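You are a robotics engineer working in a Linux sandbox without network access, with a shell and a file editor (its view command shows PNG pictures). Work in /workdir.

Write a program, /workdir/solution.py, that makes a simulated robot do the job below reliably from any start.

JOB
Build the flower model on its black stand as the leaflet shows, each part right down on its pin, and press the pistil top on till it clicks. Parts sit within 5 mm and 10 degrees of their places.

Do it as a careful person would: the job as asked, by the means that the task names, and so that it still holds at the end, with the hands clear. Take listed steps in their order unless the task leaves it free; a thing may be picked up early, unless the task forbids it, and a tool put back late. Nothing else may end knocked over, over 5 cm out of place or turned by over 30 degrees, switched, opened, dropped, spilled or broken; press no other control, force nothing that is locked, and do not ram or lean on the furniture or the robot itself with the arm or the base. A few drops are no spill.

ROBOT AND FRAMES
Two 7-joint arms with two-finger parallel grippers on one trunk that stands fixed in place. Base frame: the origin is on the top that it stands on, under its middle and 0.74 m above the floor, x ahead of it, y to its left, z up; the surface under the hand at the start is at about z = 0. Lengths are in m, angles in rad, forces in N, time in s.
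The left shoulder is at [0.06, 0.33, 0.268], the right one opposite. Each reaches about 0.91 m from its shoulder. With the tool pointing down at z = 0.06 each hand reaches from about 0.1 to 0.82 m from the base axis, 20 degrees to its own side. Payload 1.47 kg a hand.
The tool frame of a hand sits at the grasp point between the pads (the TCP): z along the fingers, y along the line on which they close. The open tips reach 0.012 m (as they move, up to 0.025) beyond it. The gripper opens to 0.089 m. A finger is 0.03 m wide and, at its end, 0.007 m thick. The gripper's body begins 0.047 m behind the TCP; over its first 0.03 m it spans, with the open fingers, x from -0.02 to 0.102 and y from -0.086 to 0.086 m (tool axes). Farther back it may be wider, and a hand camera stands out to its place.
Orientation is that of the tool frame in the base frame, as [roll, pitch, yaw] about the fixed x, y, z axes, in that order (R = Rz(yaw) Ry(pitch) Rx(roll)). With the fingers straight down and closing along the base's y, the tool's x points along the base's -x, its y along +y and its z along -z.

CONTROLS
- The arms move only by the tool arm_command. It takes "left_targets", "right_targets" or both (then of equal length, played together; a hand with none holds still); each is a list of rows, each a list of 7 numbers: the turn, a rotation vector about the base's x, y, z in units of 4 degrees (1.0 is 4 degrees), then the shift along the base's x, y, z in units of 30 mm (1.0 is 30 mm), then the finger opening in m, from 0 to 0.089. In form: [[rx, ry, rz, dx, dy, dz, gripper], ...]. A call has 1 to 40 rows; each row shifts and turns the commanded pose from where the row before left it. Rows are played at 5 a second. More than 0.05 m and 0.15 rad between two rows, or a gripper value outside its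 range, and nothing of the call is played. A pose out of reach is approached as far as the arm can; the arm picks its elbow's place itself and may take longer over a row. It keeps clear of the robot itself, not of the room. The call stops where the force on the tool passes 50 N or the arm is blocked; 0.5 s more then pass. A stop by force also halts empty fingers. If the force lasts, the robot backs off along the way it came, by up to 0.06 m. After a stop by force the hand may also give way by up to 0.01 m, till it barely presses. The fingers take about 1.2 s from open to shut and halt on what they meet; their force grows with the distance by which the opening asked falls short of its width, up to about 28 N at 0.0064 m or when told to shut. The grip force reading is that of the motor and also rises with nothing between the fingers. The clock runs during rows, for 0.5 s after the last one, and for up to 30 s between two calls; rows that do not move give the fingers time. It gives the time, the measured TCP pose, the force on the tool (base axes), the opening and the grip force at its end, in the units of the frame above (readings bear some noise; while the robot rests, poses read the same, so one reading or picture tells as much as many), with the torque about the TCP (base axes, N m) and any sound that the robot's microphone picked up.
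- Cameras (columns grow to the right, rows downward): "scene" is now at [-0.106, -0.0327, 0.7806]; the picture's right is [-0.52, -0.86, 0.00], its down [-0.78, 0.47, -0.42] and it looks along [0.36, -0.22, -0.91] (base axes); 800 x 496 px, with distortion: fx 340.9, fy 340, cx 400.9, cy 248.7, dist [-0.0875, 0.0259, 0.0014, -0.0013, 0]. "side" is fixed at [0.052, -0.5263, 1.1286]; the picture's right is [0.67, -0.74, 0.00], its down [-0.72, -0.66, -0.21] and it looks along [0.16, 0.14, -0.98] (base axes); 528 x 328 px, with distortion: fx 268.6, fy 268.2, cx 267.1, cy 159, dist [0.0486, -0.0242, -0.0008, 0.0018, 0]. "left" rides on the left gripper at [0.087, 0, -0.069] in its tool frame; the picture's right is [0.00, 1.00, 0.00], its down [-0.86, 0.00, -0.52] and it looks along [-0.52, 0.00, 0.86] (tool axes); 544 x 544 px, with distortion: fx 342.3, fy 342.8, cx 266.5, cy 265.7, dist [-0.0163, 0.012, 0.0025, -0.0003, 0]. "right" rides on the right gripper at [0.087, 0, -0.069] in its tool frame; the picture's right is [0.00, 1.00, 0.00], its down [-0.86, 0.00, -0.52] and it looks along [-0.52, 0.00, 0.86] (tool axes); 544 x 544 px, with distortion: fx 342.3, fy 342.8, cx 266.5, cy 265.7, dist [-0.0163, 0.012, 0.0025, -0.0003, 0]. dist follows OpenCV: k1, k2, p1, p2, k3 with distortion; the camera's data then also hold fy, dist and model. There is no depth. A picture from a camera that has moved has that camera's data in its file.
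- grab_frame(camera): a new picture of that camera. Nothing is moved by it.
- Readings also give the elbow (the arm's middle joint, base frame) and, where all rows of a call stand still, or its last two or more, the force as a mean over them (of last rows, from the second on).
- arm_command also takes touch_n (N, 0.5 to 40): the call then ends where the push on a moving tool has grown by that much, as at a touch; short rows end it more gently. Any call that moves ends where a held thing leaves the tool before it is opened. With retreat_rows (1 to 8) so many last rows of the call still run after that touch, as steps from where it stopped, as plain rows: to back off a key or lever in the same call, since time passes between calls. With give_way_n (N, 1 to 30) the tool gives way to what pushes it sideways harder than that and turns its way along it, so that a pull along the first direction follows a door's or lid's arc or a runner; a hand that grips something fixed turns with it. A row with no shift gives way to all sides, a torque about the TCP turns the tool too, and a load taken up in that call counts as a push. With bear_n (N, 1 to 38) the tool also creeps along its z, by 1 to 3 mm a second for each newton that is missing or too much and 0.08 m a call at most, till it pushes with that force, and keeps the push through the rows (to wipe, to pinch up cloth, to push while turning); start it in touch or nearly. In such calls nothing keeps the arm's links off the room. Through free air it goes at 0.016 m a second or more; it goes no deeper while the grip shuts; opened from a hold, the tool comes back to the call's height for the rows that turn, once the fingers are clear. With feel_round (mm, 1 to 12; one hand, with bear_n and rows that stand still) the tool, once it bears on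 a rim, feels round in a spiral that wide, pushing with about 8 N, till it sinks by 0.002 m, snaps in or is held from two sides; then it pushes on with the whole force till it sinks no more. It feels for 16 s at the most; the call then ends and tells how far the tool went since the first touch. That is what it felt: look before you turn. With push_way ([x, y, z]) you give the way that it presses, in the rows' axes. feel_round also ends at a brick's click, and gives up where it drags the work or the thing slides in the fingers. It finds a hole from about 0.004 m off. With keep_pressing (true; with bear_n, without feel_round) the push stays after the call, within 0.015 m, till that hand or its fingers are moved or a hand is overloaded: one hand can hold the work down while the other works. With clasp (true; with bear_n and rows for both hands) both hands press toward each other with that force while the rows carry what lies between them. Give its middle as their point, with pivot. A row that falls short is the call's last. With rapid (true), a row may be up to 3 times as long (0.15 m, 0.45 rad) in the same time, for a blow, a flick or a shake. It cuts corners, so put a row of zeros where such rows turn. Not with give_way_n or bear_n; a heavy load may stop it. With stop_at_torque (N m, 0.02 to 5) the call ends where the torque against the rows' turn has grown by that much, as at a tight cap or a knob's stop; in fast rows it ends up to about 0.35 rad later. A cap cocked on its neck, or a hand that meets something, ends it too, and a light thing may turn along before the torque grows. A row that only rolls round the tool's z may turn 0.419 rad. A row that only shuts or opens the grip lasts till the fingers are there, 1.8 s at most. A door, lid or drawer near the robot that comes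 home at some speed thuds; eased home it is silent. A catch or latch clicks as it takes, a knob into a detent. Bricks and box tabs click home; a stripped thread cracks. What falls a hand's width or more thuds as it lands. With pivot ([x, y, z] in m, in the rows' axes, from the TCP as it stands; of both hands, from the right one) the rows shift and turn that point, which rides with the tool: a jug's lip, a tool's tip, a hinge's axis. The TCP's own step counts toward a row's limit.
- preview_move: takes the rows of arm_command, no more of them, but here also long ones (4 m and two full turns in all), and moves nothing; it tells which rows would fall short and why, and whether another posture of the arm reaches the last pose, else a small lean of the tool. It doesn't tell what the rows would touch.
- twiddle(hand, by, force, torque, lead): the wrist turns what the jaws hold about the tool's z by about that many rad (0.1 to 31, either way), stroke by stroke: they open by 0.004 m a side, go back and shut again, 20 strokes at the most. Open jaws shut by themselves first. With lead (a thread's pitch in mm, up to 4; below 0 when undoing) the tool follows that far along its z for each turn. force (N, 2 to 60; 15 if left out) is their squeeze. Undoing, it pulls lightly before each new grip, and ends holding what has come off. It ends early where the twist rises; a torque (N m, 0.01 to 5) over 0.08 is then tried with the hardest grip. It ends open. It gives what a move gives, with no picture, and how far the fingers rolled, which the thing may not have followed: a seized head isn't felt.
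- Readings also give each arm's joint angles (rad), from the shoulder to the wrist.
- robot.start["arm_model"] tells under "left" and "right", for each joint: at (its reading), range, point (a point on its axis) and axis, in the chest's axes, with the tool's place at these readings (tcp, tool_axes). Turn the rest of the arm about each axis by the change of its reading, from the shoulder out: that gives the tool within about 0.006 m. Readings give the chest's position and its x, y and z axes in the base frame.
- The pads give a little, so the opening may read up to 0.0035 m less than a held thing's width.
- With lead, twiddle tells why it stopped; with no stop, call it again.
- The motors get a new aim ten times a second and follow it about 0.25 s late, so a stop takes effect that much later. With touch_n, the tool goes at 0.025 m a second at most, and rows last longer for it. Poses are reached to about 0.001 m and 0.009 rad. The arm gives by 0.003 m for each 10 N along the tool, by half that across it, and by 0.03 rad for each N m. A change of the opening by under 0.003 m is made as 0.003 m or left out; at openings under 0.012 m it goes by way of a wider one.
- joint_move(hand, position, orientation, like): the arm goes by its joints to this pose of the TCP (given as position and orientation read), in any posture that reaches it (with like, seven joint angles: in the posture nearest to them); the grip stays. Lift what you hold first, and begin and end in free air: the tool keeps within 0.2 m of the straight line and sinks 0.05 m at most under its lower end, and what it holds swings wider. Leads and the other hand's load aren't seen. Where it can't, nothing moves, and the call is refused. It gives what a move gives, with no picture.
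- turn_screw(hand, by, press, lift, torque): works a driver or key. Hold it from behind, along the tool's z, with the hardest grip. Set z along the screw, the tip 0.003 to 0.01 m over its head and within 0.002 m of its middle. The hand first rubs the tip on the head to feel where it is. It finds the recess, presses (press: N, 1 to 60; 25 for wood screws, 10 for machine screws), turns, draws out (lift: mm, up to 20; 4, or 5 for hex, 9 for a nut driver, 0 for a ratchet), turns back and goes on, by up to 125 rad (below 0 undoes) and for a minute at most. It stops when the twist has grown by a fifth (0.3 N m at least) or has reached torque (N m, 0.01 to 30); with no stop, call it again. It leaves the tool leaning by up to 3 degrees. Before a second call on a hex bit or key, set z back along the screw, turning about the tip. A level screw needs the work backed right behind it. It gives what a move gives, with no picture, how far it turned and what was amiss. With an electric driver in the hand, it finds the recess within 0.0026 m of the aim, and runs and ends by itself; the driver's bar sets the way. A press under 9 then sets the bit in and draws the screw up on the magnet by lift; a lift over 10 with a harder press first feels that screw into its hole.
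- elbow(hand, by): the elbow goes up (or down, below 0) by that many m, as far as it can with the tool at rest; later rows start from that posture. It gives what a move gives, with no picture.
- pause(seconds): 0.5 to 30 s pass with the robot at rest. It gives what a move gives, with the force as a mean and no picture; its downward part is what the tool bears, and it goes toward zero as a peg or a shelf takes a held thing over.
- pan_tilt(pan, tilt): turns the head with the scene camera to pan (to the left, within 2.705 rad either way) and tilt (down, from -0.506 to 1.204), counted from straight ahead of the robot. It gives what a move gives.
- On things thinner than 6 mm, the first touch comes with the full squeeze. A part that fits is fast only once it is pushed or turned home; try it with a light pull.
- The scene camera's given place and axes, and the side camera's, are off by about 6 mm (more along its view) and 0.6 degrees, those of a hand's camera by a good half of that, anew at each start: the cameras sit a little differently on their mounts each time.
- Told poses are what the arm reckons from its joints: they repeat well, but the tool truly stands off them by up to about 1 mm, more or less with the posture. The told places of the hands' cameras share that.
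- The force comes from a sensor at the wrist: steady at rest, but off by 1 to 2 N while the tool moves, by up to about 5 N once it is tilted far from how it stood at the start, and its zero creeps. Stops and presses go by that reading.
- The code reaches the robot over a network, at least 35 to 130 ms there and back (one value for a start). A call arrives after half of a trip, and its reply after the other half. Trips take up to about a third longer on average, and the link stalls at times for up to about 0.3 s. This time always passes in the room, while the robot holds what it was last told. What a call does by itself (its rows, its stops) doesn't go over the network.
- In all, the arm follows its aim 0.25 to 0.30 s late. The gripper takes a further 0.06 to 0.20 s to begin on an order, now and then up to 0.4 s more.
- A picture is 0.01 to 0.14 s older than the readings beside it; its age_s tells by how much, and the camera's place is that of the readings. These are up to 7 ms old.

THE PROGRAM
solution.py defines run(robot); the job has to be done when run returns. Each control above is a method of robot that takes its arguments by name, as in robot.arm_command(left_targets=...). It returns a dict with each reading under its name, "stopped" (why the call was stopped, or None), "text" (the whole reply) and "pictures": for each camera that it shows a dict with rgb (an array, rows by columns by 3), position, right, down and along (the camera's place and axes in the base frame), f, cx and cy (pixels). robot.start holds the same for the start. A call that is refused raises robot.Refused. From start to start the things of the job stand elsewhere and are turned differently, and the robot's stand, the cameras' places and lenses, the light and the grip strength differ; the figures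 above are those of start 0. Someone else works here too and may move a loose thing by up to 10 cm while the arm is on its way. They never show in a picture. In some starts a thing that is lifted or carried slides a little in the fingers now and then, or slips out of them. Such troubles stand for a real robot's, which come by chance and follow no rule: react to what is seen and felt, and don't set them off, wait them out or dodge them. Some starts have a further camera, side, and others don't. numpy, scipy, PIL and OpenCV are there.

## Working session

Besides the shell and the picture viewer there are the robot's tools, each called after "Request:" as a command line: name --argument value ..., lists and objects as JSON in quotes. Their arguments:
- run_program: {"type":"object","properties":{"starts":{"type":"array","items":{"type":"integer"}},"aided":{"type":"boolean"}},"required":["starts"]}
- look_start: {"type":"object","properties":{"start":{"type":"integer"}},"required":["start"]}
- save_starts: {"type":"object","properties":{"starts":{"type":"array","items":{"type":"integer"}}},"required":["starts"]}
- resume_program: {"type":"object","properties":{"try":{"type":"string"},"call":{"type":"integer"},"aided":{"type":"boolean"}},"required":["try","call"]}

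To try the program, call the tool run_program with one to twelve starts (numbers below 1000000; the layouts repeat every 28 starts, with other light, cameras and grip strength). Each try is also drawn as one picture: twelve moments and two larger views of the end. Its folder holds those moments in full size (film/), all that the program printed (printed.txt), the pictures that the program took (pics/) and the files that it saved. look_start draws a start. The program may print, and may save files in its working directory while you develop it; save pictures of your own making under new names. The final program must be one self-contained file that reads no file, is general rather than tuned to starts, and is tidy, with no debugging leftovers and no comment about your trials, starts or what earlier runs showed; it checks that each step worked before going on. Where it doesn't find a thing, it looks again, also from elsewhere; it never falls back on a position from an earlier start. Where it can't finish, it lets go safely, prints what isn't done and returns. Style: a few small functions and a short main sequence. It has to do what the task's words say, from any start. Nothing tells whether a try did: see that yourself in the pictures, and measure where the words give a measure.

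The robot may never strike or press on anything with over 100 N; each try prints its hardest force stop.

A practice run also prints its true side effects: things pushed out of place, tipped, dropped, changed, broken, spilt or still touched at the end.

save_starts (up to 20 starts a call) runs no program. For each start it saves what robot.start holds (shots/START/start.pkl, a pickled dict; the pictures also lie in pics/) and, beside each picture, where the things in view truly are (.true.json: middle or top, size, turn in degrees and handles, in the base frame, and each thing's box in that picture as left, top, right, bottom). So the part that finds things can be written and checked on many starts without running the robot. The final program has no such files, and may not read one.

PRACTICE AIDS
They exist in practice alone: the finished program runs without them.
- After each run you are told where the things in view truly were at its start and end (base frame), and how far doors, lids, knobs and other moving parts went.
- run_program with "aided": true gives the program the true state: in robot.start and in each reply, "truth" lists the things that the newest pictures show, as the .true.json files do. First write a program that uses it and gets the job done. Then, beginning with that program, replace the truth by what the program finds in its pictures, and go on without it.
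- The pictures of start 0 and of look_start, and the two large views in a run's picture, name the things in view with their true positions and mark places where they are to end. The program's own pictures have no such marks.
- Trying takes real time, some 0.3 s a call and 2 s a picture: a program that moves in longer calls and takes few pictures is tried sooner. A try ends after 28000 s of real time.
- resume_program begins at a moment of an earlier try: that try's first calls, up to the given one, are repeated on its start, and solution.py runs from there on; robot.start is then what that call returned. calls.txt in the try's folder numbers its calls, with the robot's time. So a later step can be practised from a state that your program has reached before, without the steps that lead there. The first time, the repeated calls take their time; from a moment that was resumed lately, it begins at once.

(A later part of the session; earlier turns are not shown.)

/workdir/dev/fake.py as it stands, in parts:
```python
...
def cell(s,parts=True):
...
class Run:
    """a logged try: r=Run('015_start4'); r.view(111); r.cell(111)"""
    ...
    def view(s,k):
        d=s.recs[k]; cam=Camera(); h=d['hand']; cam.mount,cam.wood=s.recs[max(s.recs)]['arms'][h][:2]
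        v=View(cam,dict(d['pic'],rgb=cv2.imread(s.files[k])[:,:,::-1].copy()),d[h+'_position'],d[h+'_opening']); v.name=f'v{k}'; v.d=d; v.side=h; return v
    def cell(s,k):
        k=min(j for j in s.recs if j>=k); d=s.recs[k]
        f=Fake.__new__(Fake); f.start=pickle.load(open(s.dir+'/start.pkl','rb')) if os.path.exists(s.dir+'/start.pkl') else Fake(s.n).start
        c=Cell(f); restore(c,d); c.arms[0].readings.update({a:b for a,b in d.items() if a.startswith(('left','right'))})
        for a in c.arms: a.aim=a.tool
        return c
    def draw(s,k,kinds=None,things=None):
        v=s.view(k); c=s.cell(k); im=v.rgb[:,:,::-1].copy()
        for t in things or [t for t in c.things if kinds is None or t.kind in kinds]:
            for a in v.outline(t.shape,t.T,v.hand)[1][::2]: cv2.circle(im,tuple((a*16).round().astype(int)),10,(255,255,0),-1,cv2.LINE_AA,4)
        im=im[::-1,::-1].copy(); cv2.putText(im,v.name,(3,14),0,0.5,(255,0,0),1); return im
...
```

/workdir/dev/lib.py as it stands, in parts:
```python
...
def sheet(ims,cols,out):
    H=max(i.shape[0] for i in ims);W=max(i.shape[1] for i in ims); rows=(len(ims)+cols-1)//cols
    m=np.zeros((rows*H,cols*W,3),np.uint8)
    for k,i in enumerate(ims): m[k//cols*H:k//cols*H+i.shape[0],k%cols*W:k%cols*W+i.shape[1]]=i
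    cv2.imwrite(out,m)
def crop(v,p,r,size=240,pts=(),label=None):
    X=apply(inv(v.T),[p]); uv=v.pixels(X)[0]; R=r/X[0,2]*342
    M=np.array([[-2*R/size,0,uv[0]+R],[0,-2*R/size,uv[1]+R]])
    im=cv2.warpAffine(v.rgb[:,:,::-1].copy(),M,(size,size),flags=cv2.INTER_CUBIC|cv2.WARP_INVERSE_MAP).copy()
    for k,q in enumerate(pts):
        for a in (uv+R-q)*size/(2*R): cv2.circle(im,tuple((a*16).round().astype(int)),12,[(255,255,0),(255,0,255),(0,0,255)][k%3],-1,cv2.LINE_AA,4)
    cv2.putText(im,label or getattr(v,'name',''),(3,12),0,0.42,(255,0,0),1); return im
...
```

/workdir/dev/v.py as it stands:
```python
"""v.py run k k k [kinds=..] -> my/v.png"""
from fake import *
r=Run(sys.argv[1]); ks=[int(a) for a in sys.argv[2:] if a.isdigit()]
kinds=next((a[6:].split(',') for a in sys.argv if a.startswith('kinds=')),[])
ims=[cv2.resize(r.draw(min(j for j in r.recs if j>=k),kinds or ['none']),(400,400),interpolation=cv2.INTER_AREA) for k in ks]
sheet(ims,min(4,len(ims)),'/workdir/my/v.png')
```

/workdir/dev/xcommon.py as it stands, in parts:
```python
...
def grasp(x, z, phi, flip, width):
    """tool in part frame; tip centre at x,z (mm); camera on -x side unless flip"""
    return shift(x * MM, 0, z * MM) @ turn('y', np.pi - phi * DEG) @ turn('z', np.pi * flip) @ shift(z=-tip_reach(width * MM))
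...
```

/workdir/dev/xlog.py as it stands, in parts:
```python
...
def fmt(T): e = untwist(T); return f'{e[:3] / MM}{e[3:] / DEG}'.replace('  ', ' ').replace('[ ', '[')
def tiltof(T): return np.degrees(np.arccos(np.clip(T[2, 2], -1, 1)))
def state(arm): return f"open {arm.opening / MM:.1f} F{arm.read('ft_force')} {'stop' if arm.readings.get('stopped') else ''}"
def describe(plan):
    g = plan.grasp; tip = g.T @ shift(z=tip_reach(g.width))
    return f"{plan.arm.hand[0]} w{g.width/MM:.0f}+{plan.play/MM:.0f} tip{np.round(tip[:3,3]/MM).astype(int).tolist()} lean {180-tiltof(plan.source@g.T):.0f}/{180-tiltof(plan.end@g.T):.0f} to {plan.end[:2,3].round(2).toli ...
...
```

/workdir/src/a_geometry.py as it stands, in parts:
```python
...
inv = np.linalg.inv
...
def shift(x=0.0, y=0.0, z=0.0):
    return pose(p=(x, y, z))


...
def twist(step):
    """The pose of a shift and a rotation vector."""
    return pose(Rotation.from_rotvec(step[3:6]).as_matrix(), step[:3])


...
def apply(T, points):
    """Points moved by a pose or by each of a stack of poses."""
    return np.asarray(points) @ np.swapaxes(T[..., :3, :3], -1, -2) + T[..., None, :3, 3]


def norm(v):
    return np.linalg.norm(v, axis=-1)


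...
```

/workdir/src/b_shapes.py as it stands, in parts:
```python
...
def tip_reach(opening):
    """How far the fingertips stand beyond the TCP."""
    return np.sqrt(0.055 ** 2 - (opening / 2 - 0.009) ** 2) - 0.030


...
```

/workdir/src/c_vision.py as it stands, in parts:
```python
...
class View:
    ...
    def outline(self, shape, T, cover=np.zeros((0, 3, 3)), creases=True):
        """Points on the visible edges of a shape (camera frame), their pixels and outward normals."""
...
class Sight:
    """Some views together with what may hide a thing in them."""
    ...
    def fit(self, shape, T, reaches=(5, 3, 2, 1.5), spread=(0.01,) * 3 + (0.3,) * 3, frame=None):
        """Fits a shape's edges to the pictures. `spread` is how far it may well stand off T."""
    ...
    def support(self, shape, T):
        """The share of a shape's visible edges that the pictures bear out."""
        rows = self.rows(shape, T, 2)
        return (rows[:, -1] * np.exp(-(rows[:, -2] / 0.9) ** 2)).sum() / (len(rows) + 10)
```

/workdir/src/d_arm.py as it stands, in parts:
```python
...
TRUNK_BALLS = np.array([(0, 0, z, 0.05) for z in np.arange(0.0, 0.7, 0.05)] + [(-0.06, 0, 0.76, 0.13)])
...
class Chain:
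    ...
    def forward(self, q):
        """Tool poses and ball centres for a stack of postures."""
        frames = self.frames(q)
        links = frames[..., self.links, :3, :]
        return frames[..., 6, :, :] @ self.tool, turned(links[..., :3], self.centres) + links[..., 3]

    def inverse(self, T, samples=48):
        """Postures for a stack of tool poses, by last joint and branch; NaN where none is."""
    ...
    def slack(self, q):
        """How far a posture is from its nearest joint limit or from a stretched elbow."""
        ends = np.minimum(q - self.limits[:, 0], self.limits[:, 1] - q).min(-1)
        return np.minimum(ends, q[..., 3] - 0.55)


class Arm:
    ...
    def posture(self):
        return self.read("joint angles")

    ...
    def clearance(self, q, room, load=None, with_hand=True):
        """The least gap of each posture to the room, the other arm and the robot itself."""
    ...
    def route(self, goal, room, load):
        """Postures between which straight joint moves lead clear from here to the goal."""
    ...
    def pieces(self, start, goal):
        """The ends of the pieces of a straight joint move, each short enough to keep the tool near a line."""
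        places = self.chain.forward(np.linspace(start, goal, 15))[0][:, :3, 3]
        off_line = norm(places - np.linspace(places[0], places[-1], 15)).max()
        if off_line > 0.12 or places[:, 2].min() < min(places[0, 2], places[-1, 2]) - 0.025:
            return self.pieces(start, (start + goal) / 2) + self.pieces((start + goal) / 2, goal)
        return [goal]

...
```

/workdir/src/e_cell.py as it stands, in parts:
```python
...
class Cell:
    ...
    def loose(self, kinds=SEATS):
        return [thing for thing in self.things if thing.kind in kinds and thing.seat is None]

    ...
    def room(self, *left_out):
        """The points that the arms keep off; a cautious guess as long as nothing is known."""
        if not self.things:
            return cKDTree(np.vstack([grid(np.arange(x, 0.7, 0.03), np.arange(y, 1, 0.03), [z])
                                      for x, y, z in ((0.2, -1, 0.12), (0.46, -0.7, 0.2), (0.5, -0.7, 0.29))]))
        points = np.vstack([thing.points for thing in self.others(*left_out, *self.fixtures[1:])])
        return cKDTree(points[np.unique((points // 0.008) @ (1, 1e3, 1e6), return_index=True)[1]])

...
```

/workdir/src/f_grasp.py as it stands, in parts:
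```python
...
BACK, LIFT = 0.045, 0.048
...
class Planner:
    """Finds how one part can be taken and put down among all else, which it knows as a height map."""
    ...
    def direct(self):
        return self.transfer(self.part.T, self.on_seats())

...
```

View /workdir/my/v.png

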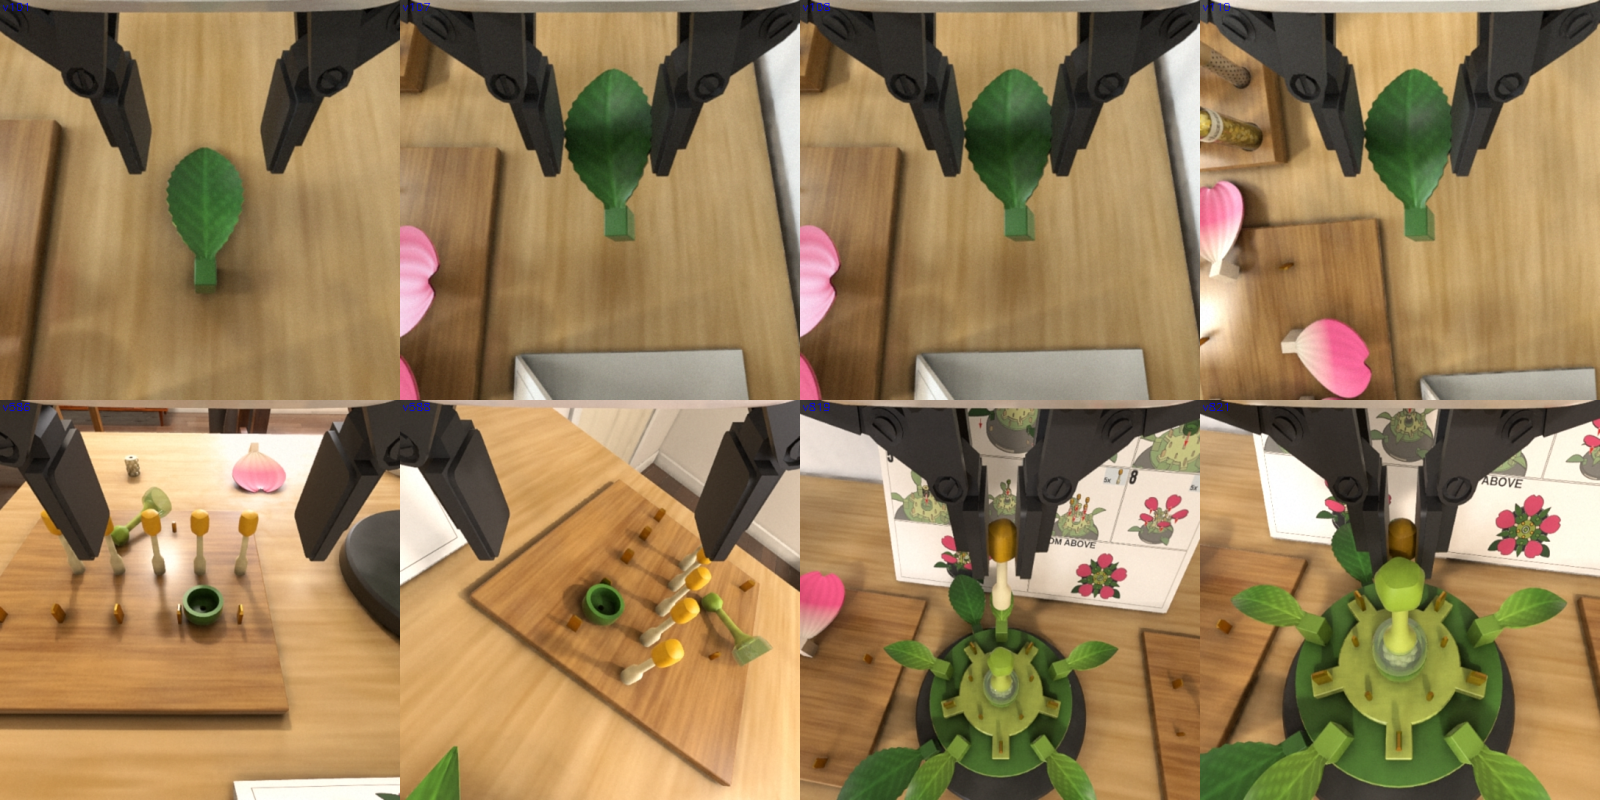

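```bash
cd /workdir && grep -n -m1 -B9 -A3 "come free" runs/017_start1/log.txt | cut -c1-150; grep -m1 -B7 -A7 "fingers missed" runs/017_start12/log.txt | cut -c1-150;  grep -v "  held\|  stand\|  inspect\|  before\|REFUSED" runs/017_start9/log.txt | cut -c1-130 | head -70
```

```text
110-341 702   stand 0.48 [0.1 0.2 -0.3][0.  0.1 -0.1]
111-341 702   on pin 0.6 [0. 0. 1.3][-0.  0.8 0.5] v341
112-345 708   stand 0.48 [0. -0. -0.][-0.  0.  0.2]
113-345 708   on pin 0.67 [-0.3 -0.2 2.4][-0.2 1.8 0.2] v344
114-345 708 sepal direct [0.11, -0.19, 0.01] l w25+11 tip[31, 0, 20] lean 7/24 to [0.3, -0.06]
115-353 724   inspect sepal 2 0.76 moved [1.4 1.  3. ] tilt 16
116-353 724   plan l w25+11 tip[31, 0, 20] lean 8/24 to [0.3, -0.06]
117-358 737   before 0.78 0.99 [-0.2 -0.1 -0. ][0.1 0.4 -0. ] v358
118-361 742   grip 24.9 open 24.8 F[-0.3  0.1  0.4] 
119:366 751 TROUBLE a sepal doesn't come free
120-366 751 sepal direct [0.11, -0.19, 0.01] l w25+11 tip[31, 0, 20] lean 8/24 to [0.3, -0.06]
121-374 765   inspect sepal 2 0.79 moved [-0.3  0.1 -0.3] tilt 16
122-374 765   plan l w25+11 tip[31, 0, 20] lean 8/24 to [0.3, -0.06]
338 605   stand 0.62 [0. 0. 0.][0.1 -0.1 -0. ]
338 605   on pin 0.74 [-0.1 0.1 0.5][-0.2 2.8 0.2] v337
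338 605 cup direct [0.12, 0.05, 0.01] l w33+11 tip[-11, 0, 12] lean 24/24 to [0.32, 0.05]
348 630   inspect cup 2 0.81 moved [ 0.1  0.3 -0.4] tilt 0
348 630   plan r w33+11 tip[-11, 0, 12] lean 24/24 to [0.32, 0.05]
357 657   before 0.84 0.99 [0. -0.5 0.5][-0.1 0.3 0.1] v357
360 662   grip 33.0 open 0.0 F[-0.1  0.   0.1] 
363 667 TROUBLE the fingers missed a cup
363 667 cup direct [0.13, 0.05, 0.01] r w33+11 tip[-11, 0, 12] lean 24/24 to [0.32, 0.05]
370 682   inspect cup 2 0.0 moved [ 0.3 -0.3  0.6] tilt 4
375 694   REFUSED joint_move [-0.51, -0.88, -0.81, 1.23, 0.81, 2.65, 0.25] -> [0.24, -1.1, -1.13, 1.35, 1.3, 2.72, 0.0] [-0.038, -0.355, 0.65] [-0.123
376 697 TROUBLE the right arm doesn't take that way
376 697 cup direct [0.13, 0.05, 0.01] l w33+11 tip[-11, 0, 12] lean 24/24 to [0.32, 0.05]
387 721   inspect cup 2 0.0 moved [ 0.2 -0.7  2.8] tilt 5
393 731   inspect cup 3 0.0 moved [-0.4  0.5  1.9] tilt 4
39 50 survey [347.9 -191.3  0.4][-0.1 0. 95. ] pet56 pet47 pet43 pet43 pet40 sta62 sta60 sta60 sta59 sta57 sep79 cup75 lea69 sep61
39 50 leaf aside [0.24, -0.53, 0.01] r w24+11 tip[-11, 6, 5] lean 7/3 to [0.04, -0.61]
45 90   plan r w24+11 tip[-9, 5, 5] lean 8/3 to [0.04, -0.61]
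52 108   grip 23.7 open 24.4 F[0.4 0.3 0.2] 
59 122   down [0.2 0.3 -0.6][0.1 0.2 -0.1] open 24.4 F[0.  0.  0.7] stop
62 128 leaf detour [0.08, -0.59, 0.01] r w12+6 tip[8, 0, 26] lean 56/42 to [0.52, -0.51]
67 152   plan r w12+6 tip[-5, 0, 12] lean 45/6 to [0.52, -0.51]
75 171   grip 12.3 open 12.5 F[-0.5  0.6  0.9] 
78 176   SLID? 0.7 [-3. -0.4 3. ][-0.3 3.8 -0.3]
85 195   down [-0.5 -0.5 2.4][-0.3 -0.1 0. ] open 12.5 F[-0.2  0.6  0.7] stop
88 201 leaf direct [0.56, -0.51, 0.01] r w45+11 tip[56, 0, 26] lean 6/12 to [0.42, -0.24]
93 208   plan r w45+11 tip[56, 0, 26] lean 6/12 to [0.42, -0.24]
100 223   grip 45.3 open 46.5 F[ 0.1 -0.4  0.9] 
113 251   slid 0.2 off [ 0.7 -0.1] open 46.5 F[0.1 0.3 1.3] stop
114 251   on pin 0.43 [0. -0.1 1.2][-0.1 1.1 0.4] v114
118 256   on pin 0.66 [-0.2 -0.2 1.7][-0.1 1.1 -0.1] v117
118 256 leaf aside [0.45, 0.26, 0.01] l w24+11 tip[-8, 7, 4] lean 3/3 to [0.52, 0.22]
125 284   plan l w24+11 tip[-8, 7, 4] lean 3/3 to [0.52, 0.22]
132 302   grip 23.7 open 24.4 F[-0.3  0.6 -0.3] 
139 321   down [0.1 0.6 -0.2][-0.2 0.  0. ] open 24.4 F[-0.3  0.4  0.3] stop
142 327 leaf detour [0.56, 0.23, 0.01] l w12+6 tip[-9, 0, 12] lean 45/6 to [0.11, 0.12]
147 337   plan l w12+6 tip[-9, 0, 12] lean 45/6 to [0.11, 0.12]
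154 357   grip 12.3 open 12.5 F[-1.3 -0.1  2.3] 
157 362   SLID? 0.48 [-1.8 -0.4 2.9][-1.7 0.2 -0.5]
167 380   down [-0.7 0.3 1.7][-0.1 0.1 -0.1] open 12.5 F[-0.1  0.5  0. ] stop
170 386 leaf direct [0.08, 0.15, 0.01] r w45+11 tip[50, 0, 25] lean 6/24 to [0.28, -0.25]
180 404   plan l w45+11 tip[56, 0, 26] lean 6/12 to [0.28, -0.25]
192 428   grip 45.3 open 46.5 F[ 0.1  0.6 -0.3] 
206 442 TROUBLE the left arm doesn't take that way
206 442 leaf direct [0.47, -0.09, 0.45] l w45+11 tip[43, 0, 24] lean 52/12 to [0.28, -0.25]
210 442 TROUBLE the left arm doesn't take that way
210 442 leaf direct [0.47, -0.09, 0.45] l w45+11 tip[43, 0, 24] lean 52/12 to [0.28, -0.25]
228 476 TROUBLE a leaf is no longer where it was
228 476 TROUBLE a leaf is missing
264 529 survey [347.1 -191.   0.1][ 0.   0. -121.3] pet43 pet41 pet41 pet38 pet37 sta77 sta76 sta74 sta71 sta67 cup81 sep74 sep70 
264 529 leaf direct [0.45, -0.26, 0.04] r w45+11 tip[45, 0, 24] lean 1/0 to [0.43, -0.18]
276 580   plan r w45+11 tip[45, 0, 24] lean 1/0 to [0.43, -0.18]
283 599   grip 45.3 open 45.5 F[-0.1 -0.7  1. ] 
292 614   slid 15.4 off [-0.4  0.2] open 45.5 F[-0.1 -0.5  0.6] stop
296 619   slid 14.2 off [0.2 0.3] open 45.5 F[ 0.2 -0.4  0.4] stop
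300 624   slid 13.7 off [0.2 1. ] open 45.5 F[-0.5 -0.7  0.9] stop
306 635   slid 0.4 off [-0.5  1. ] open 45.5 F[ 0.3 -0.6  1.2] stop
307 635   on pin 0.42 [-1.3 0.9 -0.5][0.3 -0.1 -0.2] v307
311 641   on pin 0.53 [-0.2 0.1 -2.7][-2.7 -3.8 -0.9] v310
311 641 sepal direct [0.17, -0.15, 0.01] l w25+11 tip[28, 0, 19] lean 6/12 to [0.41, -0.21]
318 658   plan l w25+11 tip[28, 0, 19] lean 5/12 to [0.41, -0.21]
326 676   grip 24.9 open 24.4 F[-0.1  0.5 -0.1] 
337 697   slid -0.6 off [ 0.5 -0.3] open 24.4 F[1.8 0.2 1.4] 
338 697   on pin 0.68 [-0. -0.1 -0.3][0.1 -0.6 0.2] v338
342 703   on pin 0.67 [-0.3 -0.4 -0.1][-0.6 0.8 0.4] v341
342 703 sepal direct [0.51, -0.37, 0.01] r w25+11 tip[28, 0, 19] lean 3/12 to [0.38, -0.14]
351 717   plan r w25+11 tip[28, 0, 19] lean 4/12 to [0.38, -0.14]
359 736   grip 24.9 open 24.8 F[ 0.7 -0.8  1.3] 
372 761   slid 1.1 off [0.1 0.3] open 24.8 F[ 0.4 -0.2  1.2] stop
373 761   on pin 0.69 [-0.1 0.  0.9][0. 1.1 0.2] v373
377 766   on pin 0.78 [-0.1 -0.1 1.1][-0.4 0.8 0.2] v376
377 766 sepal direct [0.09, -0.21, 0.02] r w25+11 tip[39, 0, 24] lean 7/24 to [0.29, -0.21]
385 781   plan r w25+11 tip[21, 0, 20] lean 40/24 to [0.29, -0.21]
398 817   grip 24.9 open 24.8 F[-0.3  1.   0.9] 
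413 846   slid 1.4 off [-0.4  0.4] open 24.8 F[0.3 0.6 0.9] stop
414 846   on pin 0.63 [-0.4 -0.3 1.7][0.1 0.3 0.3] v414
418 852   on pin 0.74 [-0.1 -0.1 1.4][0.3 0.2 -0.2] v417
418 852 sepal direct [0.41, -0.58, 0.01] r w8+11 tip[16, -8, 29] lean 29/90 to [0.35, -0.25]
424 862   plan r w8+11 tip[16, -8, 29] lean 30/90 to [0.35, -0.25]
432 879   grip 8.3 open 5.0 F[-0.1  1.8  5.7] 
435 883   SLID? 0.35 [-1.9 -0.3 -0.4][-0.1 -0.5 1.5]
441 895   SLID? 0.33 [3.6 20.1 2.1][0.8  3.9 -19. ]
446 906   SLID? 0.5 [-1.7 -12.6  2.9][-0.6 4.2 13.4]
448 916   down [-0.4 1. -0.1][-0.  0.1 0.1] open 4.3 F[-0.5  0.6  0.6] 
451 921 TROUBLE the right arm doesn't take that way
```

```bash
cd /workdir/dev && sed -n '/^393 /,$p' ../runs/017_start12/log.txt | cut -c1-150 | head -12; python v.py 017_start12 345 348 357 366 370 382 387 393
```

```text
393 731   inspect cup 3 0.0 moved [-0.4  0.5  1.9] tilt 4
393 731 TROUBLE a cup is no longer where it was
393 731 TROUBLE a cup is missing
431 781 survey [316.8 50.3 -0.1][-0.1  0.2 -88.2] pet72 pet70 pet70 pet69 pet66 sta69 sta69 sta67 sta66 sta65 cup71 pis65 cor76
431 781 TROUBLE no way to take a cup
467 855 survey [316.9 50.2 -0.2][-0.1  0.1 -88.3] pet74 pet71 pet70 pet65 pet65 sta72 sta72 sta68 sta66 sta61 cup76 pis66 cor76
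467 855 TROUBLE no way to take a cup
503 926 survey [316.5 50.5 -0.5][-0.1  0.1 -88.2] pet71 pet69 pet69 pet69 pet67 sta62 sta62 sta59 sta57 sta56 cup60 pis60 cor69
503 926 TROUBLE no way to take a cup
538 1002 survey [316.7 50.4  0.2][0.  0.3 -88.3] pet74 pet72 pet68 pet67 pet67 sta70 sta69 sta68 sta68 sta68 cup73 pis58 cor77
538 1002 TROUBLE no way to take a cup
574 1079 survey [316.9 50.2 -0.3][0.  0. -88.2] pet70 pet69 pet68 pet68 pet68 sta75 sta72 sta67 sta64 sta64 cup70 pis70 cor72
```

View /workdir/my/v.png

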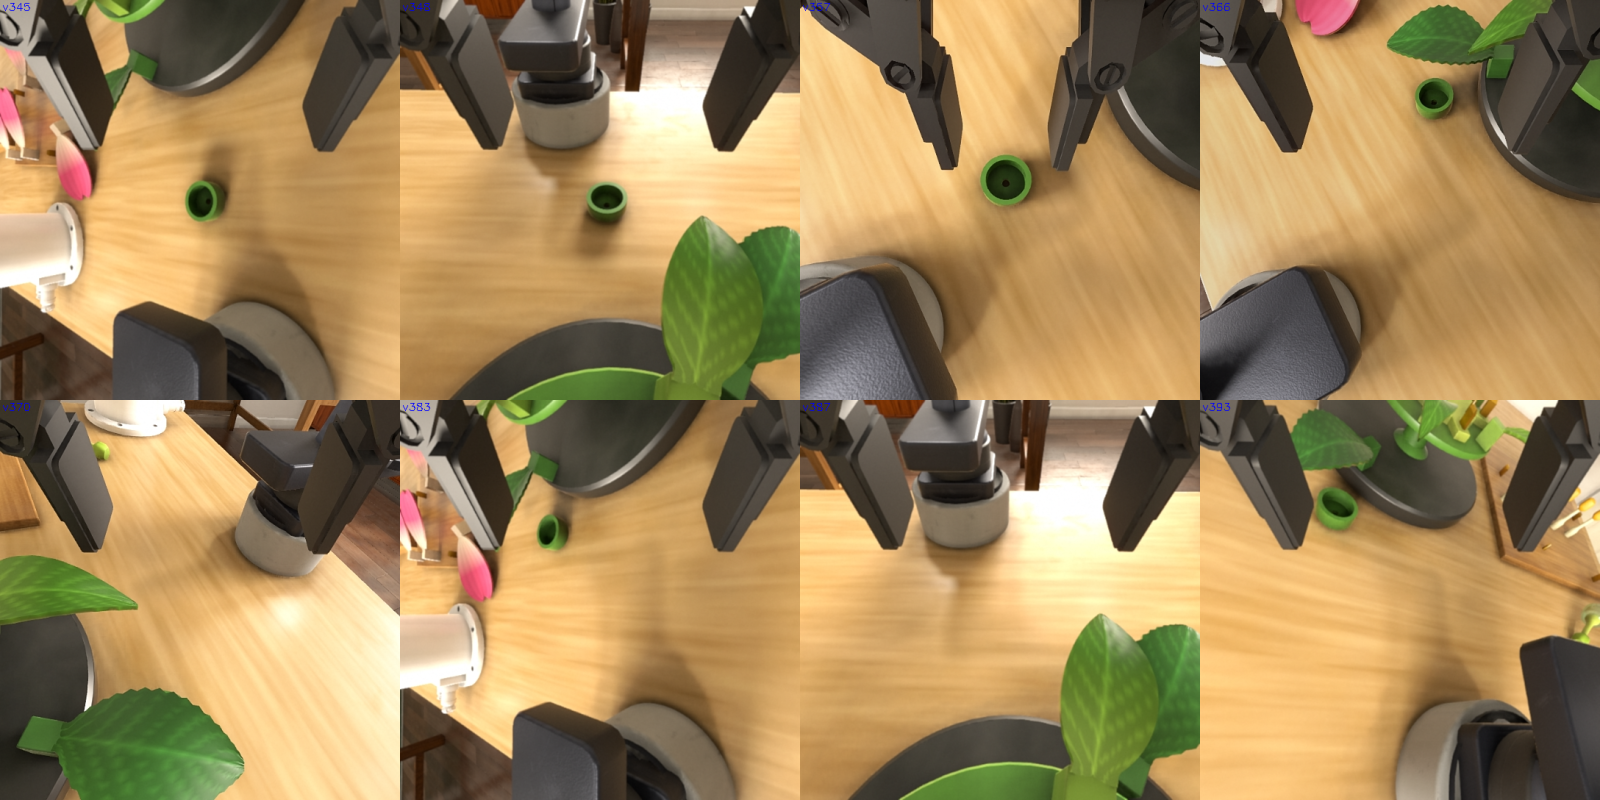

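```bash
cd /workdir/dev && cat > t19.py <<'EOF'
from fake import *
r=Run('017_start1'); c=r.cell(358); L=c.arms[0]; room=c.room()
print(L.posture, L.tool[:3,3], L.chain.slack(L.posture))
part=min(c.loose(['sepal']),key=lambda p:norm(p.centre-(0.11,-0.19,0.01))); p=Planner(c,part).direct(); print(describe(p))
tool=p.source@p.grasp.T
for T in (tool@shift(z=-BACK),tool,shift(z=0.02)@tool,shift(z=LIFT)@tool):
    q=L.chain.inverse(T[None],400)[0]; q=q[~np.isnan(q).any(1)]; q=q[norm(q-L.posture).argmin()]
    cen=L.chain.forward(q)[1]; g=norm(cen[:,None]-TRUNK_BALLS[None,:,:3])-L.chain.radii[:,None]-TRUNK_BALLS[:,3]
    print(q,L.chain.slack(q),L.clearance(q[None],room,None,False)*1e3,g.min(1).round(3)[4:16]*1e3)
EOF
python t19.py; sed -n 358,368p ../runs/017_start1/calls.txt; python v.py 017_start1 353 358
```

```text
[ 0.5  0.5  0.9  2.1 -0.5  0.7  2.4] [ 0.1 -0.2  0.1] 0.6663300000000003
l w25+11 tip[31, 0, 20] lean 8/24 to [0.3, -0.06]
[ 0.5  0.5  0.9  2.1 -0.5  0.7  2.4] 0.672564996992481 [28.6] [209. 211. 143. 207. 111.  88.  66.  50. 114. 120. 124. 107.]
[ 0.6  0.6  0.8  2.1 -0.6  0.6  2.5] 0.6006083503759401 [25.2] [198. 200. 131. 201. 108.  93.  71.  52. 118. 120. 125. 108.]
[ 0.6  0.6  0.9  2.1 -0.5  0.7  2.4] 0.6293910090225561 [25.5] [202. 204. 135. 203. 108.  90.  67.  49. 115. 119. 124. 107.]
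[ 0.5  0.5  0.9  2.1 -0.5  0.7  2.4] 0.658173667669173 [22.8] [209. 210. 142. 206. 109.  86.  64.  49. 113. 120. 125. 108.]
358 758.8 s grab_frame
359 762.2 s joint_move
360 763.7 s joint_move
361 764.6 s joint_move
362 764.7 s grab_frame
363 767.6 s joint_move
364 769.1 s joint_move
365 771.0 s joint_move
366 772.6 s arm_command
367 776.4 s arm_command
368 776.4 s grab_frame
```

View /workdir/my/v.png

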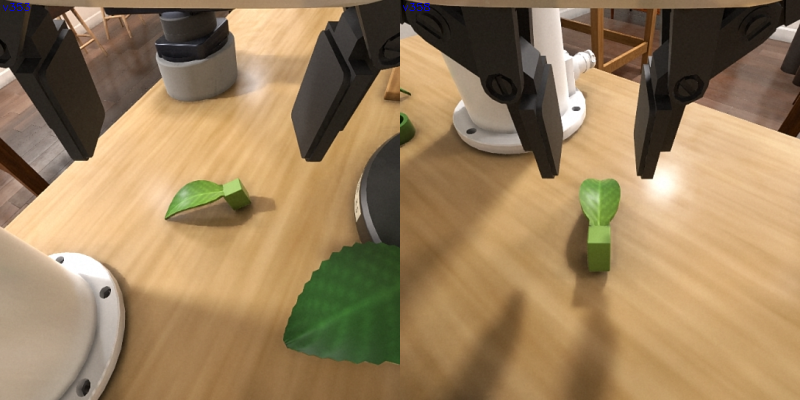

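```bash
cd /workdir/dev && cat > t20.py <<'EOF'
from fake import *
r=Run('017_start3'); c=r.cell(107); v=r.view(107); part=min(c.loose(['leaf']),key=lambda p:norm(p.centre-(0.56,-0.12,0.01)))
T=shift(z=LIFT+0.065)@part.T; pads=v.tool@shift(z=tip_reach(0.045)-0.006); print(fmt(inv(pads)@T))
s=Sight([v]); rnd=np.random.default_rng(0); res=[]
t=time.time()
SP=np.array([0.004,0.004,0.004,0.12,0.2,0.12])
for i in range(60):
    st=rnd.normal(0,1,6)*SP*(1,0,1,0.5,1,1)
    F=s.fit(part.shape,pads@twist(st)@inv(pads)@T,(14,9,6,4,2,1.5),SP,pads); res.append((s.support(part.shape,F),F))
print(time.time()-t)
res.sort(key=lambda x:-x[0])
for w,F in res[:14]: print(round(w,2),fmt(inv(pads)@F@inv(T)@pads))
sheet([crop(v,apply(F,[part.shape.centre])[0],0.06,300,[v.outline(part.shape,F,v.hand)[1]]) for F in [T]+[F for _,F in res[:3]]],4,'/workdir/my/v.png')
EOF
python t20.py
```

```text
[45.6 0.2 29.1][ 0.1 -179.9  0. ]
0.9332568645477295
0.59 [-15.  -2.8  6.7][16.6 -15.6  2.3]
0.59 [-15.  -2.8  6.7][16.6 -15.6  2.3]
0.59 [-14.9 -2.8  6.7][16.7 -15.8  2.4]
0.58 [-15.1 -2.8  6.7][16.6 -15.6  2.3]
0.58 [-14.9 -2.8  6.7][16.6 -15.7  2.3]
0.58 [-15.  -2.8  6.8][16.6 -15.7  2.3]
0.58 [-14.6 -2.7  6.6][16.8 -15.8  2.4]
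0.38 [-16.8 -2.3  9.4][9.1 -13.1 -1.2]
0.37 [-15.2 -3.  7.7][8.1 -15.5  1.3]
0.37 [-15.5 -1.8  6. ][3.8 -20.3 -3.3]
0.37 [-17.2 -2.1 10.1][7.5 -12.6 -2. ]
0.35 [-14.8 -1.3  4.7][0.8 -20.5 -5. ]
0.34 [-8.4 -0.3 -0.6][14.7 -11.5 -0.6]
0.34 [-15.5 -2.7  8.7][0.8 -19.2  4.7]
```

View /workdir/my/v.png

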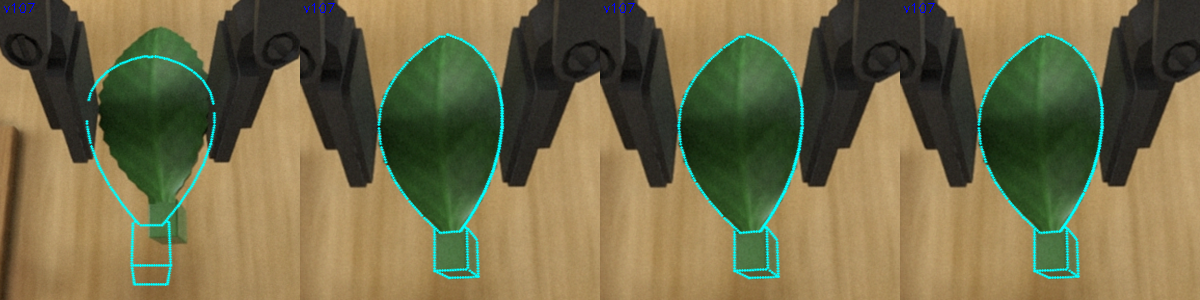

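```bash
cd /workdir && sed -n '/core direct/,$p' runs/017_start4/log.txt | cut -c1-130 | head -64
```

```text
422 803 core direct [0.18, -0.18, 0.01] r w20+11 tip[0, 0, 14] lean 0/0 to [0.34, -0.04]
432 827   inspect core 2 0.63 moved [ 0.1 -0.6 -0.4] tilt 0
432 827   plan l w20+11 tip[0, 0, 14] lean 0/0 to [0.34, -0.04]
440 845   before 0.52 0.71 [0.1 -0.2 0.8][-0.2 1.2 0.4] v440
443 851   grip 19.8 open 20.5 F[ 0.4 -0.7 -0.1] 
446 856   held 0.36 [1.2 0.6 0.4][1.6 -2.2 0.2] open 20.5 v446
446 856   SLID? 0.55 [4.2 0.1 -3.8][0.3 0.6 0.2]
448 860   held 0.58 [-0.1 0.1 0. ][0.3 0.2 0.2] open 20.5 v448
450 863   held 0.59 [0.2 -0.  0. ][-0.1 -0.5 0.1] open 20.5 v450
450 863   stand 0.12 [-0.5 0.3 0.4][0. 0. 1.1]
453 866   held 0.58 [-0.  0.1 0. ][0.3 0.2 0.1] open 20.5 v453
455 871   held 0.56 [-0.1 -0.2 -0. ][-0.4 0.  0. ] open 20.5 v455
457 880   down [-0.1 0. -0.8][0.1 0.2 -0.2] open 20.5 F[ 0.4 -0.7 -0.1] 
460 886 TROUBLE the stand is no longer where it was
497 935 survey [341.1 -34.4  0.6][-0. -0. 49.8] pet63 pet62 pet61 pet60 pet59 sta61 sta56 sta55 sta55 sta48 pis54 cor68
497 935 core direct [0.54, 0.26, 0.01] l w20+11 tip[0, 0, 14] lean 0/0 to [0.34, -0.03]
501 964   inspect core 2 0.64 moved [-0.8  1.1 -0.2] tilt 0
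501 964   plan l w20+11 tip[0, 0, 14] lean 0/0 to [0.34, -0.03]
505 974   before 0.53 0.81 [0. 0.1 0. ][0.6 -0.1 -0.3] v505
508 979   grip 19.8 open 20.5 F[ 0.5 -0.4  0.1] 
511 983   held 0.47 [0.5 -0.7 -0. ][-1.3 -1.5 -0.1] open 20.1 v511
515 991   held 0.44 [-2.1 -0. -0. ][-0.7 5.6 0.2] open 20.1 v515
517 995   held 0.45 [1.8 0.1 0.3][0.3 -4.5 -0. ] open 20.1 v517
517 995   stand 0.57 [0.4 -0.1 -0.2][-0.1 0. -0.1]
521 1005   slid 1.5 off [-0.3  0.1] open 20.1 F[ 0.5 -0.6  0.8] stop
522 1005   stand 0.55 [0.2 0.2 0.4][-0.1 -0.  0. ]
522 1005   on pin 0.48 [0.1 -0.1 -0.5][0.1 3.1 -0.3] v522
526 1011   stand 0.57 [-0. -0.2 0.3][-0.1 -0. -0. ]
526 1011   on pin 0.44 [0. -0.1 0.6][-0.4 1.5 -0.5] v525
526 1011 pistil direct [0.24, -0.37, 0.02] r w19+11 tip[5, 0, 53] lean 13/84 to [0.34, -0.03]
533 1028   inspect pistil 2 0.52 moved [0.5 0.7 0.7] tilt 96
533 1028   plan r w19+11 tip[5, 0, 53] lean 12/84 to [0.34, -0.03]
537 1038   before 0.51 0.75 [-1.1 -0.7 0.1][-0.4 0.6 0.1] v537
540 1044   grip 19.0 open 17.5 F[ 0.3 -0.2  0.3] 
543 1048   held 0.52 [0.3 0.9 0.2][0.8 -0.1 -0.3] open 17.5 v543
545 1052   held 0.46 [-0.2 -0.3 0.1][-0.2 0.4 -0.3] open 17.5 v545
547 1056   held 0.48 [0.2 -0.1 -0.1][-0.1 -0.4 0. ] open 17.5 v547
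547 1056   stand 0.12 [-0.3 -0.3 -0. ][-0. 0. -0.]
550 1058   held 0.43 [-0.3 -0.3 0.2][-0.2 0.5 -0.2] open 17.5 v550
553 1063   REFUSED joint_move [1.4, -0.38, -1.79, 2.06, -0.35, 0.82, -1.28] -> [1.07, 0.17, -1.1, 2.26, 0.0, 0.67, -2.38] [0.536, 
553 1063 TROUBLE the right arm doesn't take that way
553 1063 pistil aside [0.34, -0.03, 0.24] r w19+11 tip[0, 0, 54] lean 1/0 to [0.56, -0.37]
559 1073   inspect pistil 2 0.0 moved [ 2.5 -0.7 -1.2] tilt 4
561 1076   inspect pistil 3 0.0 moved [ 1.8 -0.1  1.3] tilt 0
561 1076 TROUBLE a pistil is no longer where it was
561 1076 TROUBLE a pistil is missing
598 1120 survey [341.1 -34.4  0.6][0.1 -0. -94. ] pet64 pet62 pet59 pet59 pet59 sta52 sta50 sta49 sta44 sta41
598 1120 TROUBLE a pistil is missing
634 1180 survey [341.5 -34.7 -0. ][-0.  -0.1 121.8] pet68 pet64 pet64 pet63 pet61 sta64 sta64 sta61 sta61 sta58
634 1180 TROUBLE a pistil is missing
669 1243 survey [341.2 -34.4  0.1][-0.  -0.1 -19.6] pet67 pet65 pet65 pet64 pet62 sta59 sta58 sta55 sta54 sta49
669 1243 TROUBLE a pistil is missing
705 1307 survey [341.1 -34.7  0.3][-0.1 -0.1 122. ] pet69 pet67 pet64 pet61 pet60 sta60 sta58 sta52 sta47 sta47
705 1307 TROUBLE a pistil is missing
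741 1367 survey [341.4 -34.8  0.3][-0.  0. 49.8] pet65 pet65 pet65 pet63 pet61 sta66 sta65 sta64 sta61 sta58
741 1367 TROUBLE a pistil is missing
776 1436 survey [341.3 -34.5  0.7][0.1 -0.1 -94. ] pet61 pet60 pet59 pet58 pet58 sta59 sta57 sta56 sta54 sta50
776 1436 TROUBLE a pistil is missing
777 1460 END real 1455 cpu 308
```

```bash
cd /workdir/dev && grep " survey\| stand " ../runs/017_start4/log.txt | cut -c1-80 | head -24; python v.py 017_start4 421 440 446 450 kinds=stand,core
```

```text
39 49 survey [342.8 -42.7 -0.1][0.1 -0.2 -17. ] pet62 pet61 pet59 pet57 pet56 st
59 111   stand 0.46 [0. 0.7 0.1][0.1 -0. -0.1]
64 120   stand 0.43 [-0.2 -0.1 -0.2][0. -0. -0.1]
68 126   stand 0.45 [-0.2 -0.2 -0.1][0. -0. -0.]
137 302   stand 0.56 [-1. -0.5 -0.7][-0. -0. -0.1]
142 310   stand 0.32 [0.2 0.3 -1. ][-0.  0.  0.3]
146 315   stand 0.45 [-0.2 -0.3 -0.7][-0. -0. -0.1]
168 356   stand 0.39 [0.7 0.6 -0.6][-0.1 0.  0.1]
173 364   stand 0.44 [0.2 -0.2 0.3][-0.  0. -0.1]
177 370   stand 0.45 [-0.1 0.1 -0.2][-0. -0. -0.1]
196 401   stand 0.5 [-0.3 -0.5 -0.5][-0. -0.  0.1]
201 409   stand 0.43 [0.2 -0.1 -0.9][0. -0.1 0. ]
205 415   stand 0.51 [0. -0.2 -0.4][-0.1 -0.2 -0. ]
231 464   stand 0.52 [0.5 1.3 -0.4][0.1 0.1 -0. ]
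236 473   stand 0.47 [-0.3 0.1 0.3][0.1 0.1 -0.1]
240 479   stand 0.54 [0.1 0.1 -0.1][0. 0.1 0. ]
342 661   stand 0.46 [0.5 0.3 -0.5][-0.  0.1 -0.1]
347 670   stand 0.43 [-0.1 -0.3 -0.1][0. 0. 0.2]
351 676   stand 0.47 [0.1 -0. -0.7][-0.1 0. -0.1]
370 708   stand 0.51 [0.1 -0.4 -0.1][-0.1 -0.1 -0. ]
375 717   stand 0.45 [0.  0.2 -0.1][-0. -0. 0.]
379 723   stand 0.47 [0.2 -0.3 0.3][-0.1 -0.1 -0. ]
413 786   stand 0.49 [-0.7 -0.6 -1.3][0.1 0. 0.4]
418 798   stand 0.47 [0.  0.2 -0.9][-0. -0.  0.1]
```

View /workdir/my/v.png

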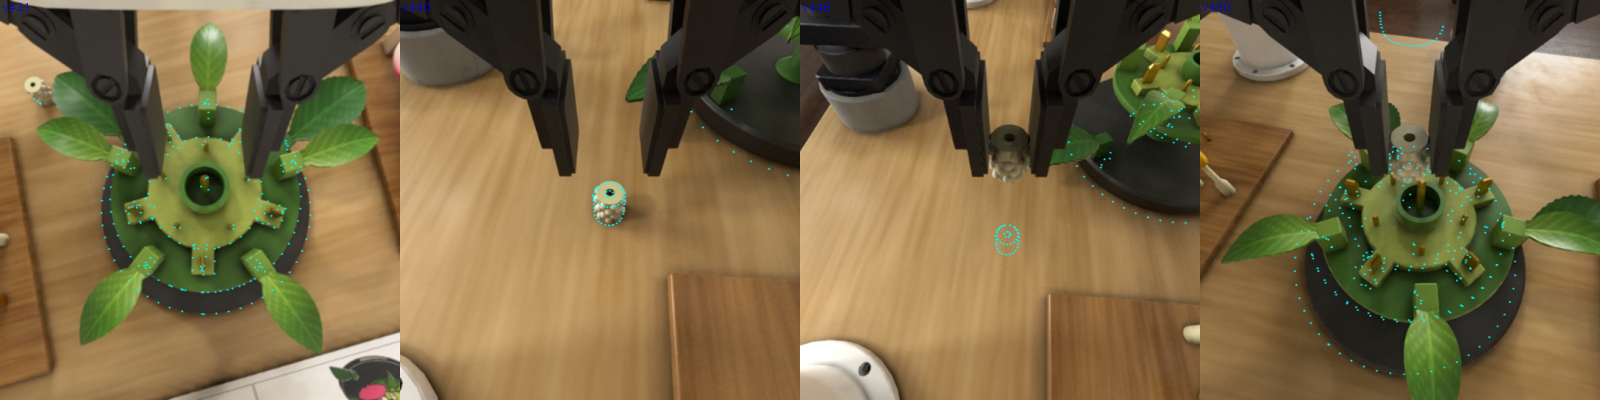

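```bash
cd /workdir/dev && cat > t21.py <<'EOF'
from fake import *
r=Run('017_start4'); ks=[k for k in r.recs if 418<=k<=446]
for k in ks:
    d=r.recs[k]; print(k,d['hand'],d['clock'],np.round(d['left_joint angles'],2),np.round(d['right_joint angles'],2),np.round(d[d['hand']+'_position'],3))
    c=r.cell(k); print('   clr',[ (a.clearance(a.posture[None],c.room())*1e3).round() for a in c.arms])
sheet([cv2.resize(r.draw(k,['stand']),(400,400),interpolation=cv2.INTER_AREA) for k in ks[2:6]],4,'/workdir/my/v.png')
EOF
python t21.py; sed -n 415,440p ../runs/017_start4/calls.txt | tr '\n' ';'; grep -c REFUSED ../runs/017_start4/log.txt; grep REFUSED ../runs/017_start4/log.txt | cut -c1-30
```

```text
418 right 797.5 [-1.1 -0.3 -0.3  1.9 -0.1  1.5 -2.1] [ 1.  -0.1 -0.   2.5 -0.7  0.6  1.7] [ 0.3 -0.   0.1]
   clr [array([150.]), array([-25.])]
421 right 802.1 [-1.1 -0.3 -0.3  1.9 -0.1  1.5 -2.1] [ 1.  -0.2 -0.   2.5 -0.6  0.8  1.6] [ 0.3 -0.   0.2]
   clr [array([150.]), array([13.])]
425 right 808.4 [-1.1 -0.3 -0.3  1.9 -0.1  1.5 -2.1] [ 1.3 -0.3 -0.1  2.7 -0.3  1.2  2.4] [ 0.2 -0.1  0.1]
   clr [array([150.]), array([39.])]
432 right 827.3 [-1.1 -0.3 -0.3  1.9 -0.1  1.5 -2.1] [ 1.  -0.2  0.1  2.6 -0.1  1.2 -1.9] [ 0.2 -0.1  0.1]
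   clr [array([150.]), array([37.])]
440 left 845.3 [ 0.9  0.4  0.4  2.  -0.2  0.8 -0. ] [-0.3 -0.6 -0.8  1.9 -0.4  1.6  1.3] [ 0.2 -0.2  0.1]
   clr [array([23.]), array([189.])]
446 left 856.3 [ 0.9  0.3  0.5  2.  -0.1  0.9 -0.1] [-0.3 -0.6 -0.8  1.9 -0.4  1.6  1.3] [ 0.2 -0.2  0.2]
   clr [array([36.]), array([189.])]
415 803.4 s arm_command;416 806.8 s joint_move;417 808.4 s arm_command;418 808.4 s grab_frame;419 813.5 s joint_move;420 816.3 s joint_move;421 821.3 s joint_move;422 822.8 s joint_move;423 825.1 s joint_move;424 827.3 s joint_move;425 827.3 s grab_frame;426 832.0 s joint_move;427 834.5 s joint_move;428 836.8 s joint_move;429 839.5 s joint_move;430 841.4 s joint_move;431 842.2 s arm_command;432 845.3 s arm_command;433 845.4 s grab_frame;434 847.5 s arm_command;435 850.1 s arm_command;436 851.4 s arm_command;437 854.4 s arm_command;438 856.3 s arm_command;439 856.4 s grab_frame;440 859.8 s joint_move;8
265 524   REFUSED joint_move [
266 524   REFUSED joint_move [
299 585   REFUSED joint_move [
301 585   REFUSED joint_move [
331 642   REFUSED joint_move [
406 776   REFUSED joint_move [
407 776   REFUSED joint_move [
553 1063   REFUSED joint_move 
```

View /workdir/my/v.png

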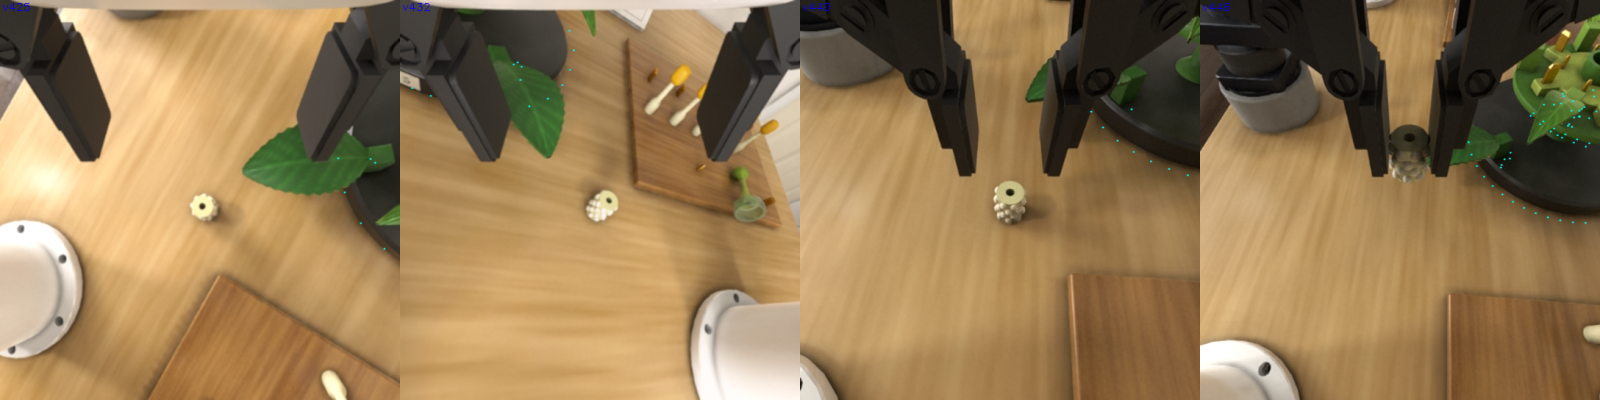

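```bash
cd /workdir/dev && cat > t21.py <<'EOF'
from fake import *
r=Run('017_start4'); c=r.cell(425); R=c.arms[1]; room=c.room(); goal=np.array(r.recs[432]['right_joint angles'])
np.set_printoptions(precision=2)
for n in range(0,8):
    R.refused=np.full((n,7),9.)
    way=R.route(goal,room,None); ps=[R.posture]+[p for a,b in zip(way,way[1:]) for p in R.pieces(a,b)]
    print(n,len(ps)-1,[round(1.1+1.1*np.abs(a-b).max(),1) for a,b in zip(ps,ps[1:])],[round(1e3*R.clearance(np.linspace(a,b,100),room).min()) for a,b in zip(ps,ps[1:])])
EOF
python t21.py; ls ../runs/017_start4/film
```

```text
0 2 [np.float64(1.9), np.float64(5.0)] [38, 32]
1 2 [np.float64(3.9), np.float64(3.0)] [38, 37]
2 2 [np.float64(4.3), np.float64(2.6)] [39, 37]
3 2 [np.float64(5.5), np.float64(2.4)] [38, 37]
4 2 [np.float64(5.4), np.float64(3.0)] [39, 36]
5 2 [np.float64(4.1), np.float64(2.8)] [39, 35]
6 2 [np.float64(4.0), np.float64(2.9)] [39, 33]
7 2 [np.float64(4.1), np.float64(2.8)] [38, 37]
00_0s.png
01_38s.png
02_106s.png
03_184s.png
04_264s.png
05_366s.png
06_452s.png
07_622s.png
08_856s.png
09_1063s.png
10_1243s.png
11_1461s.png
```

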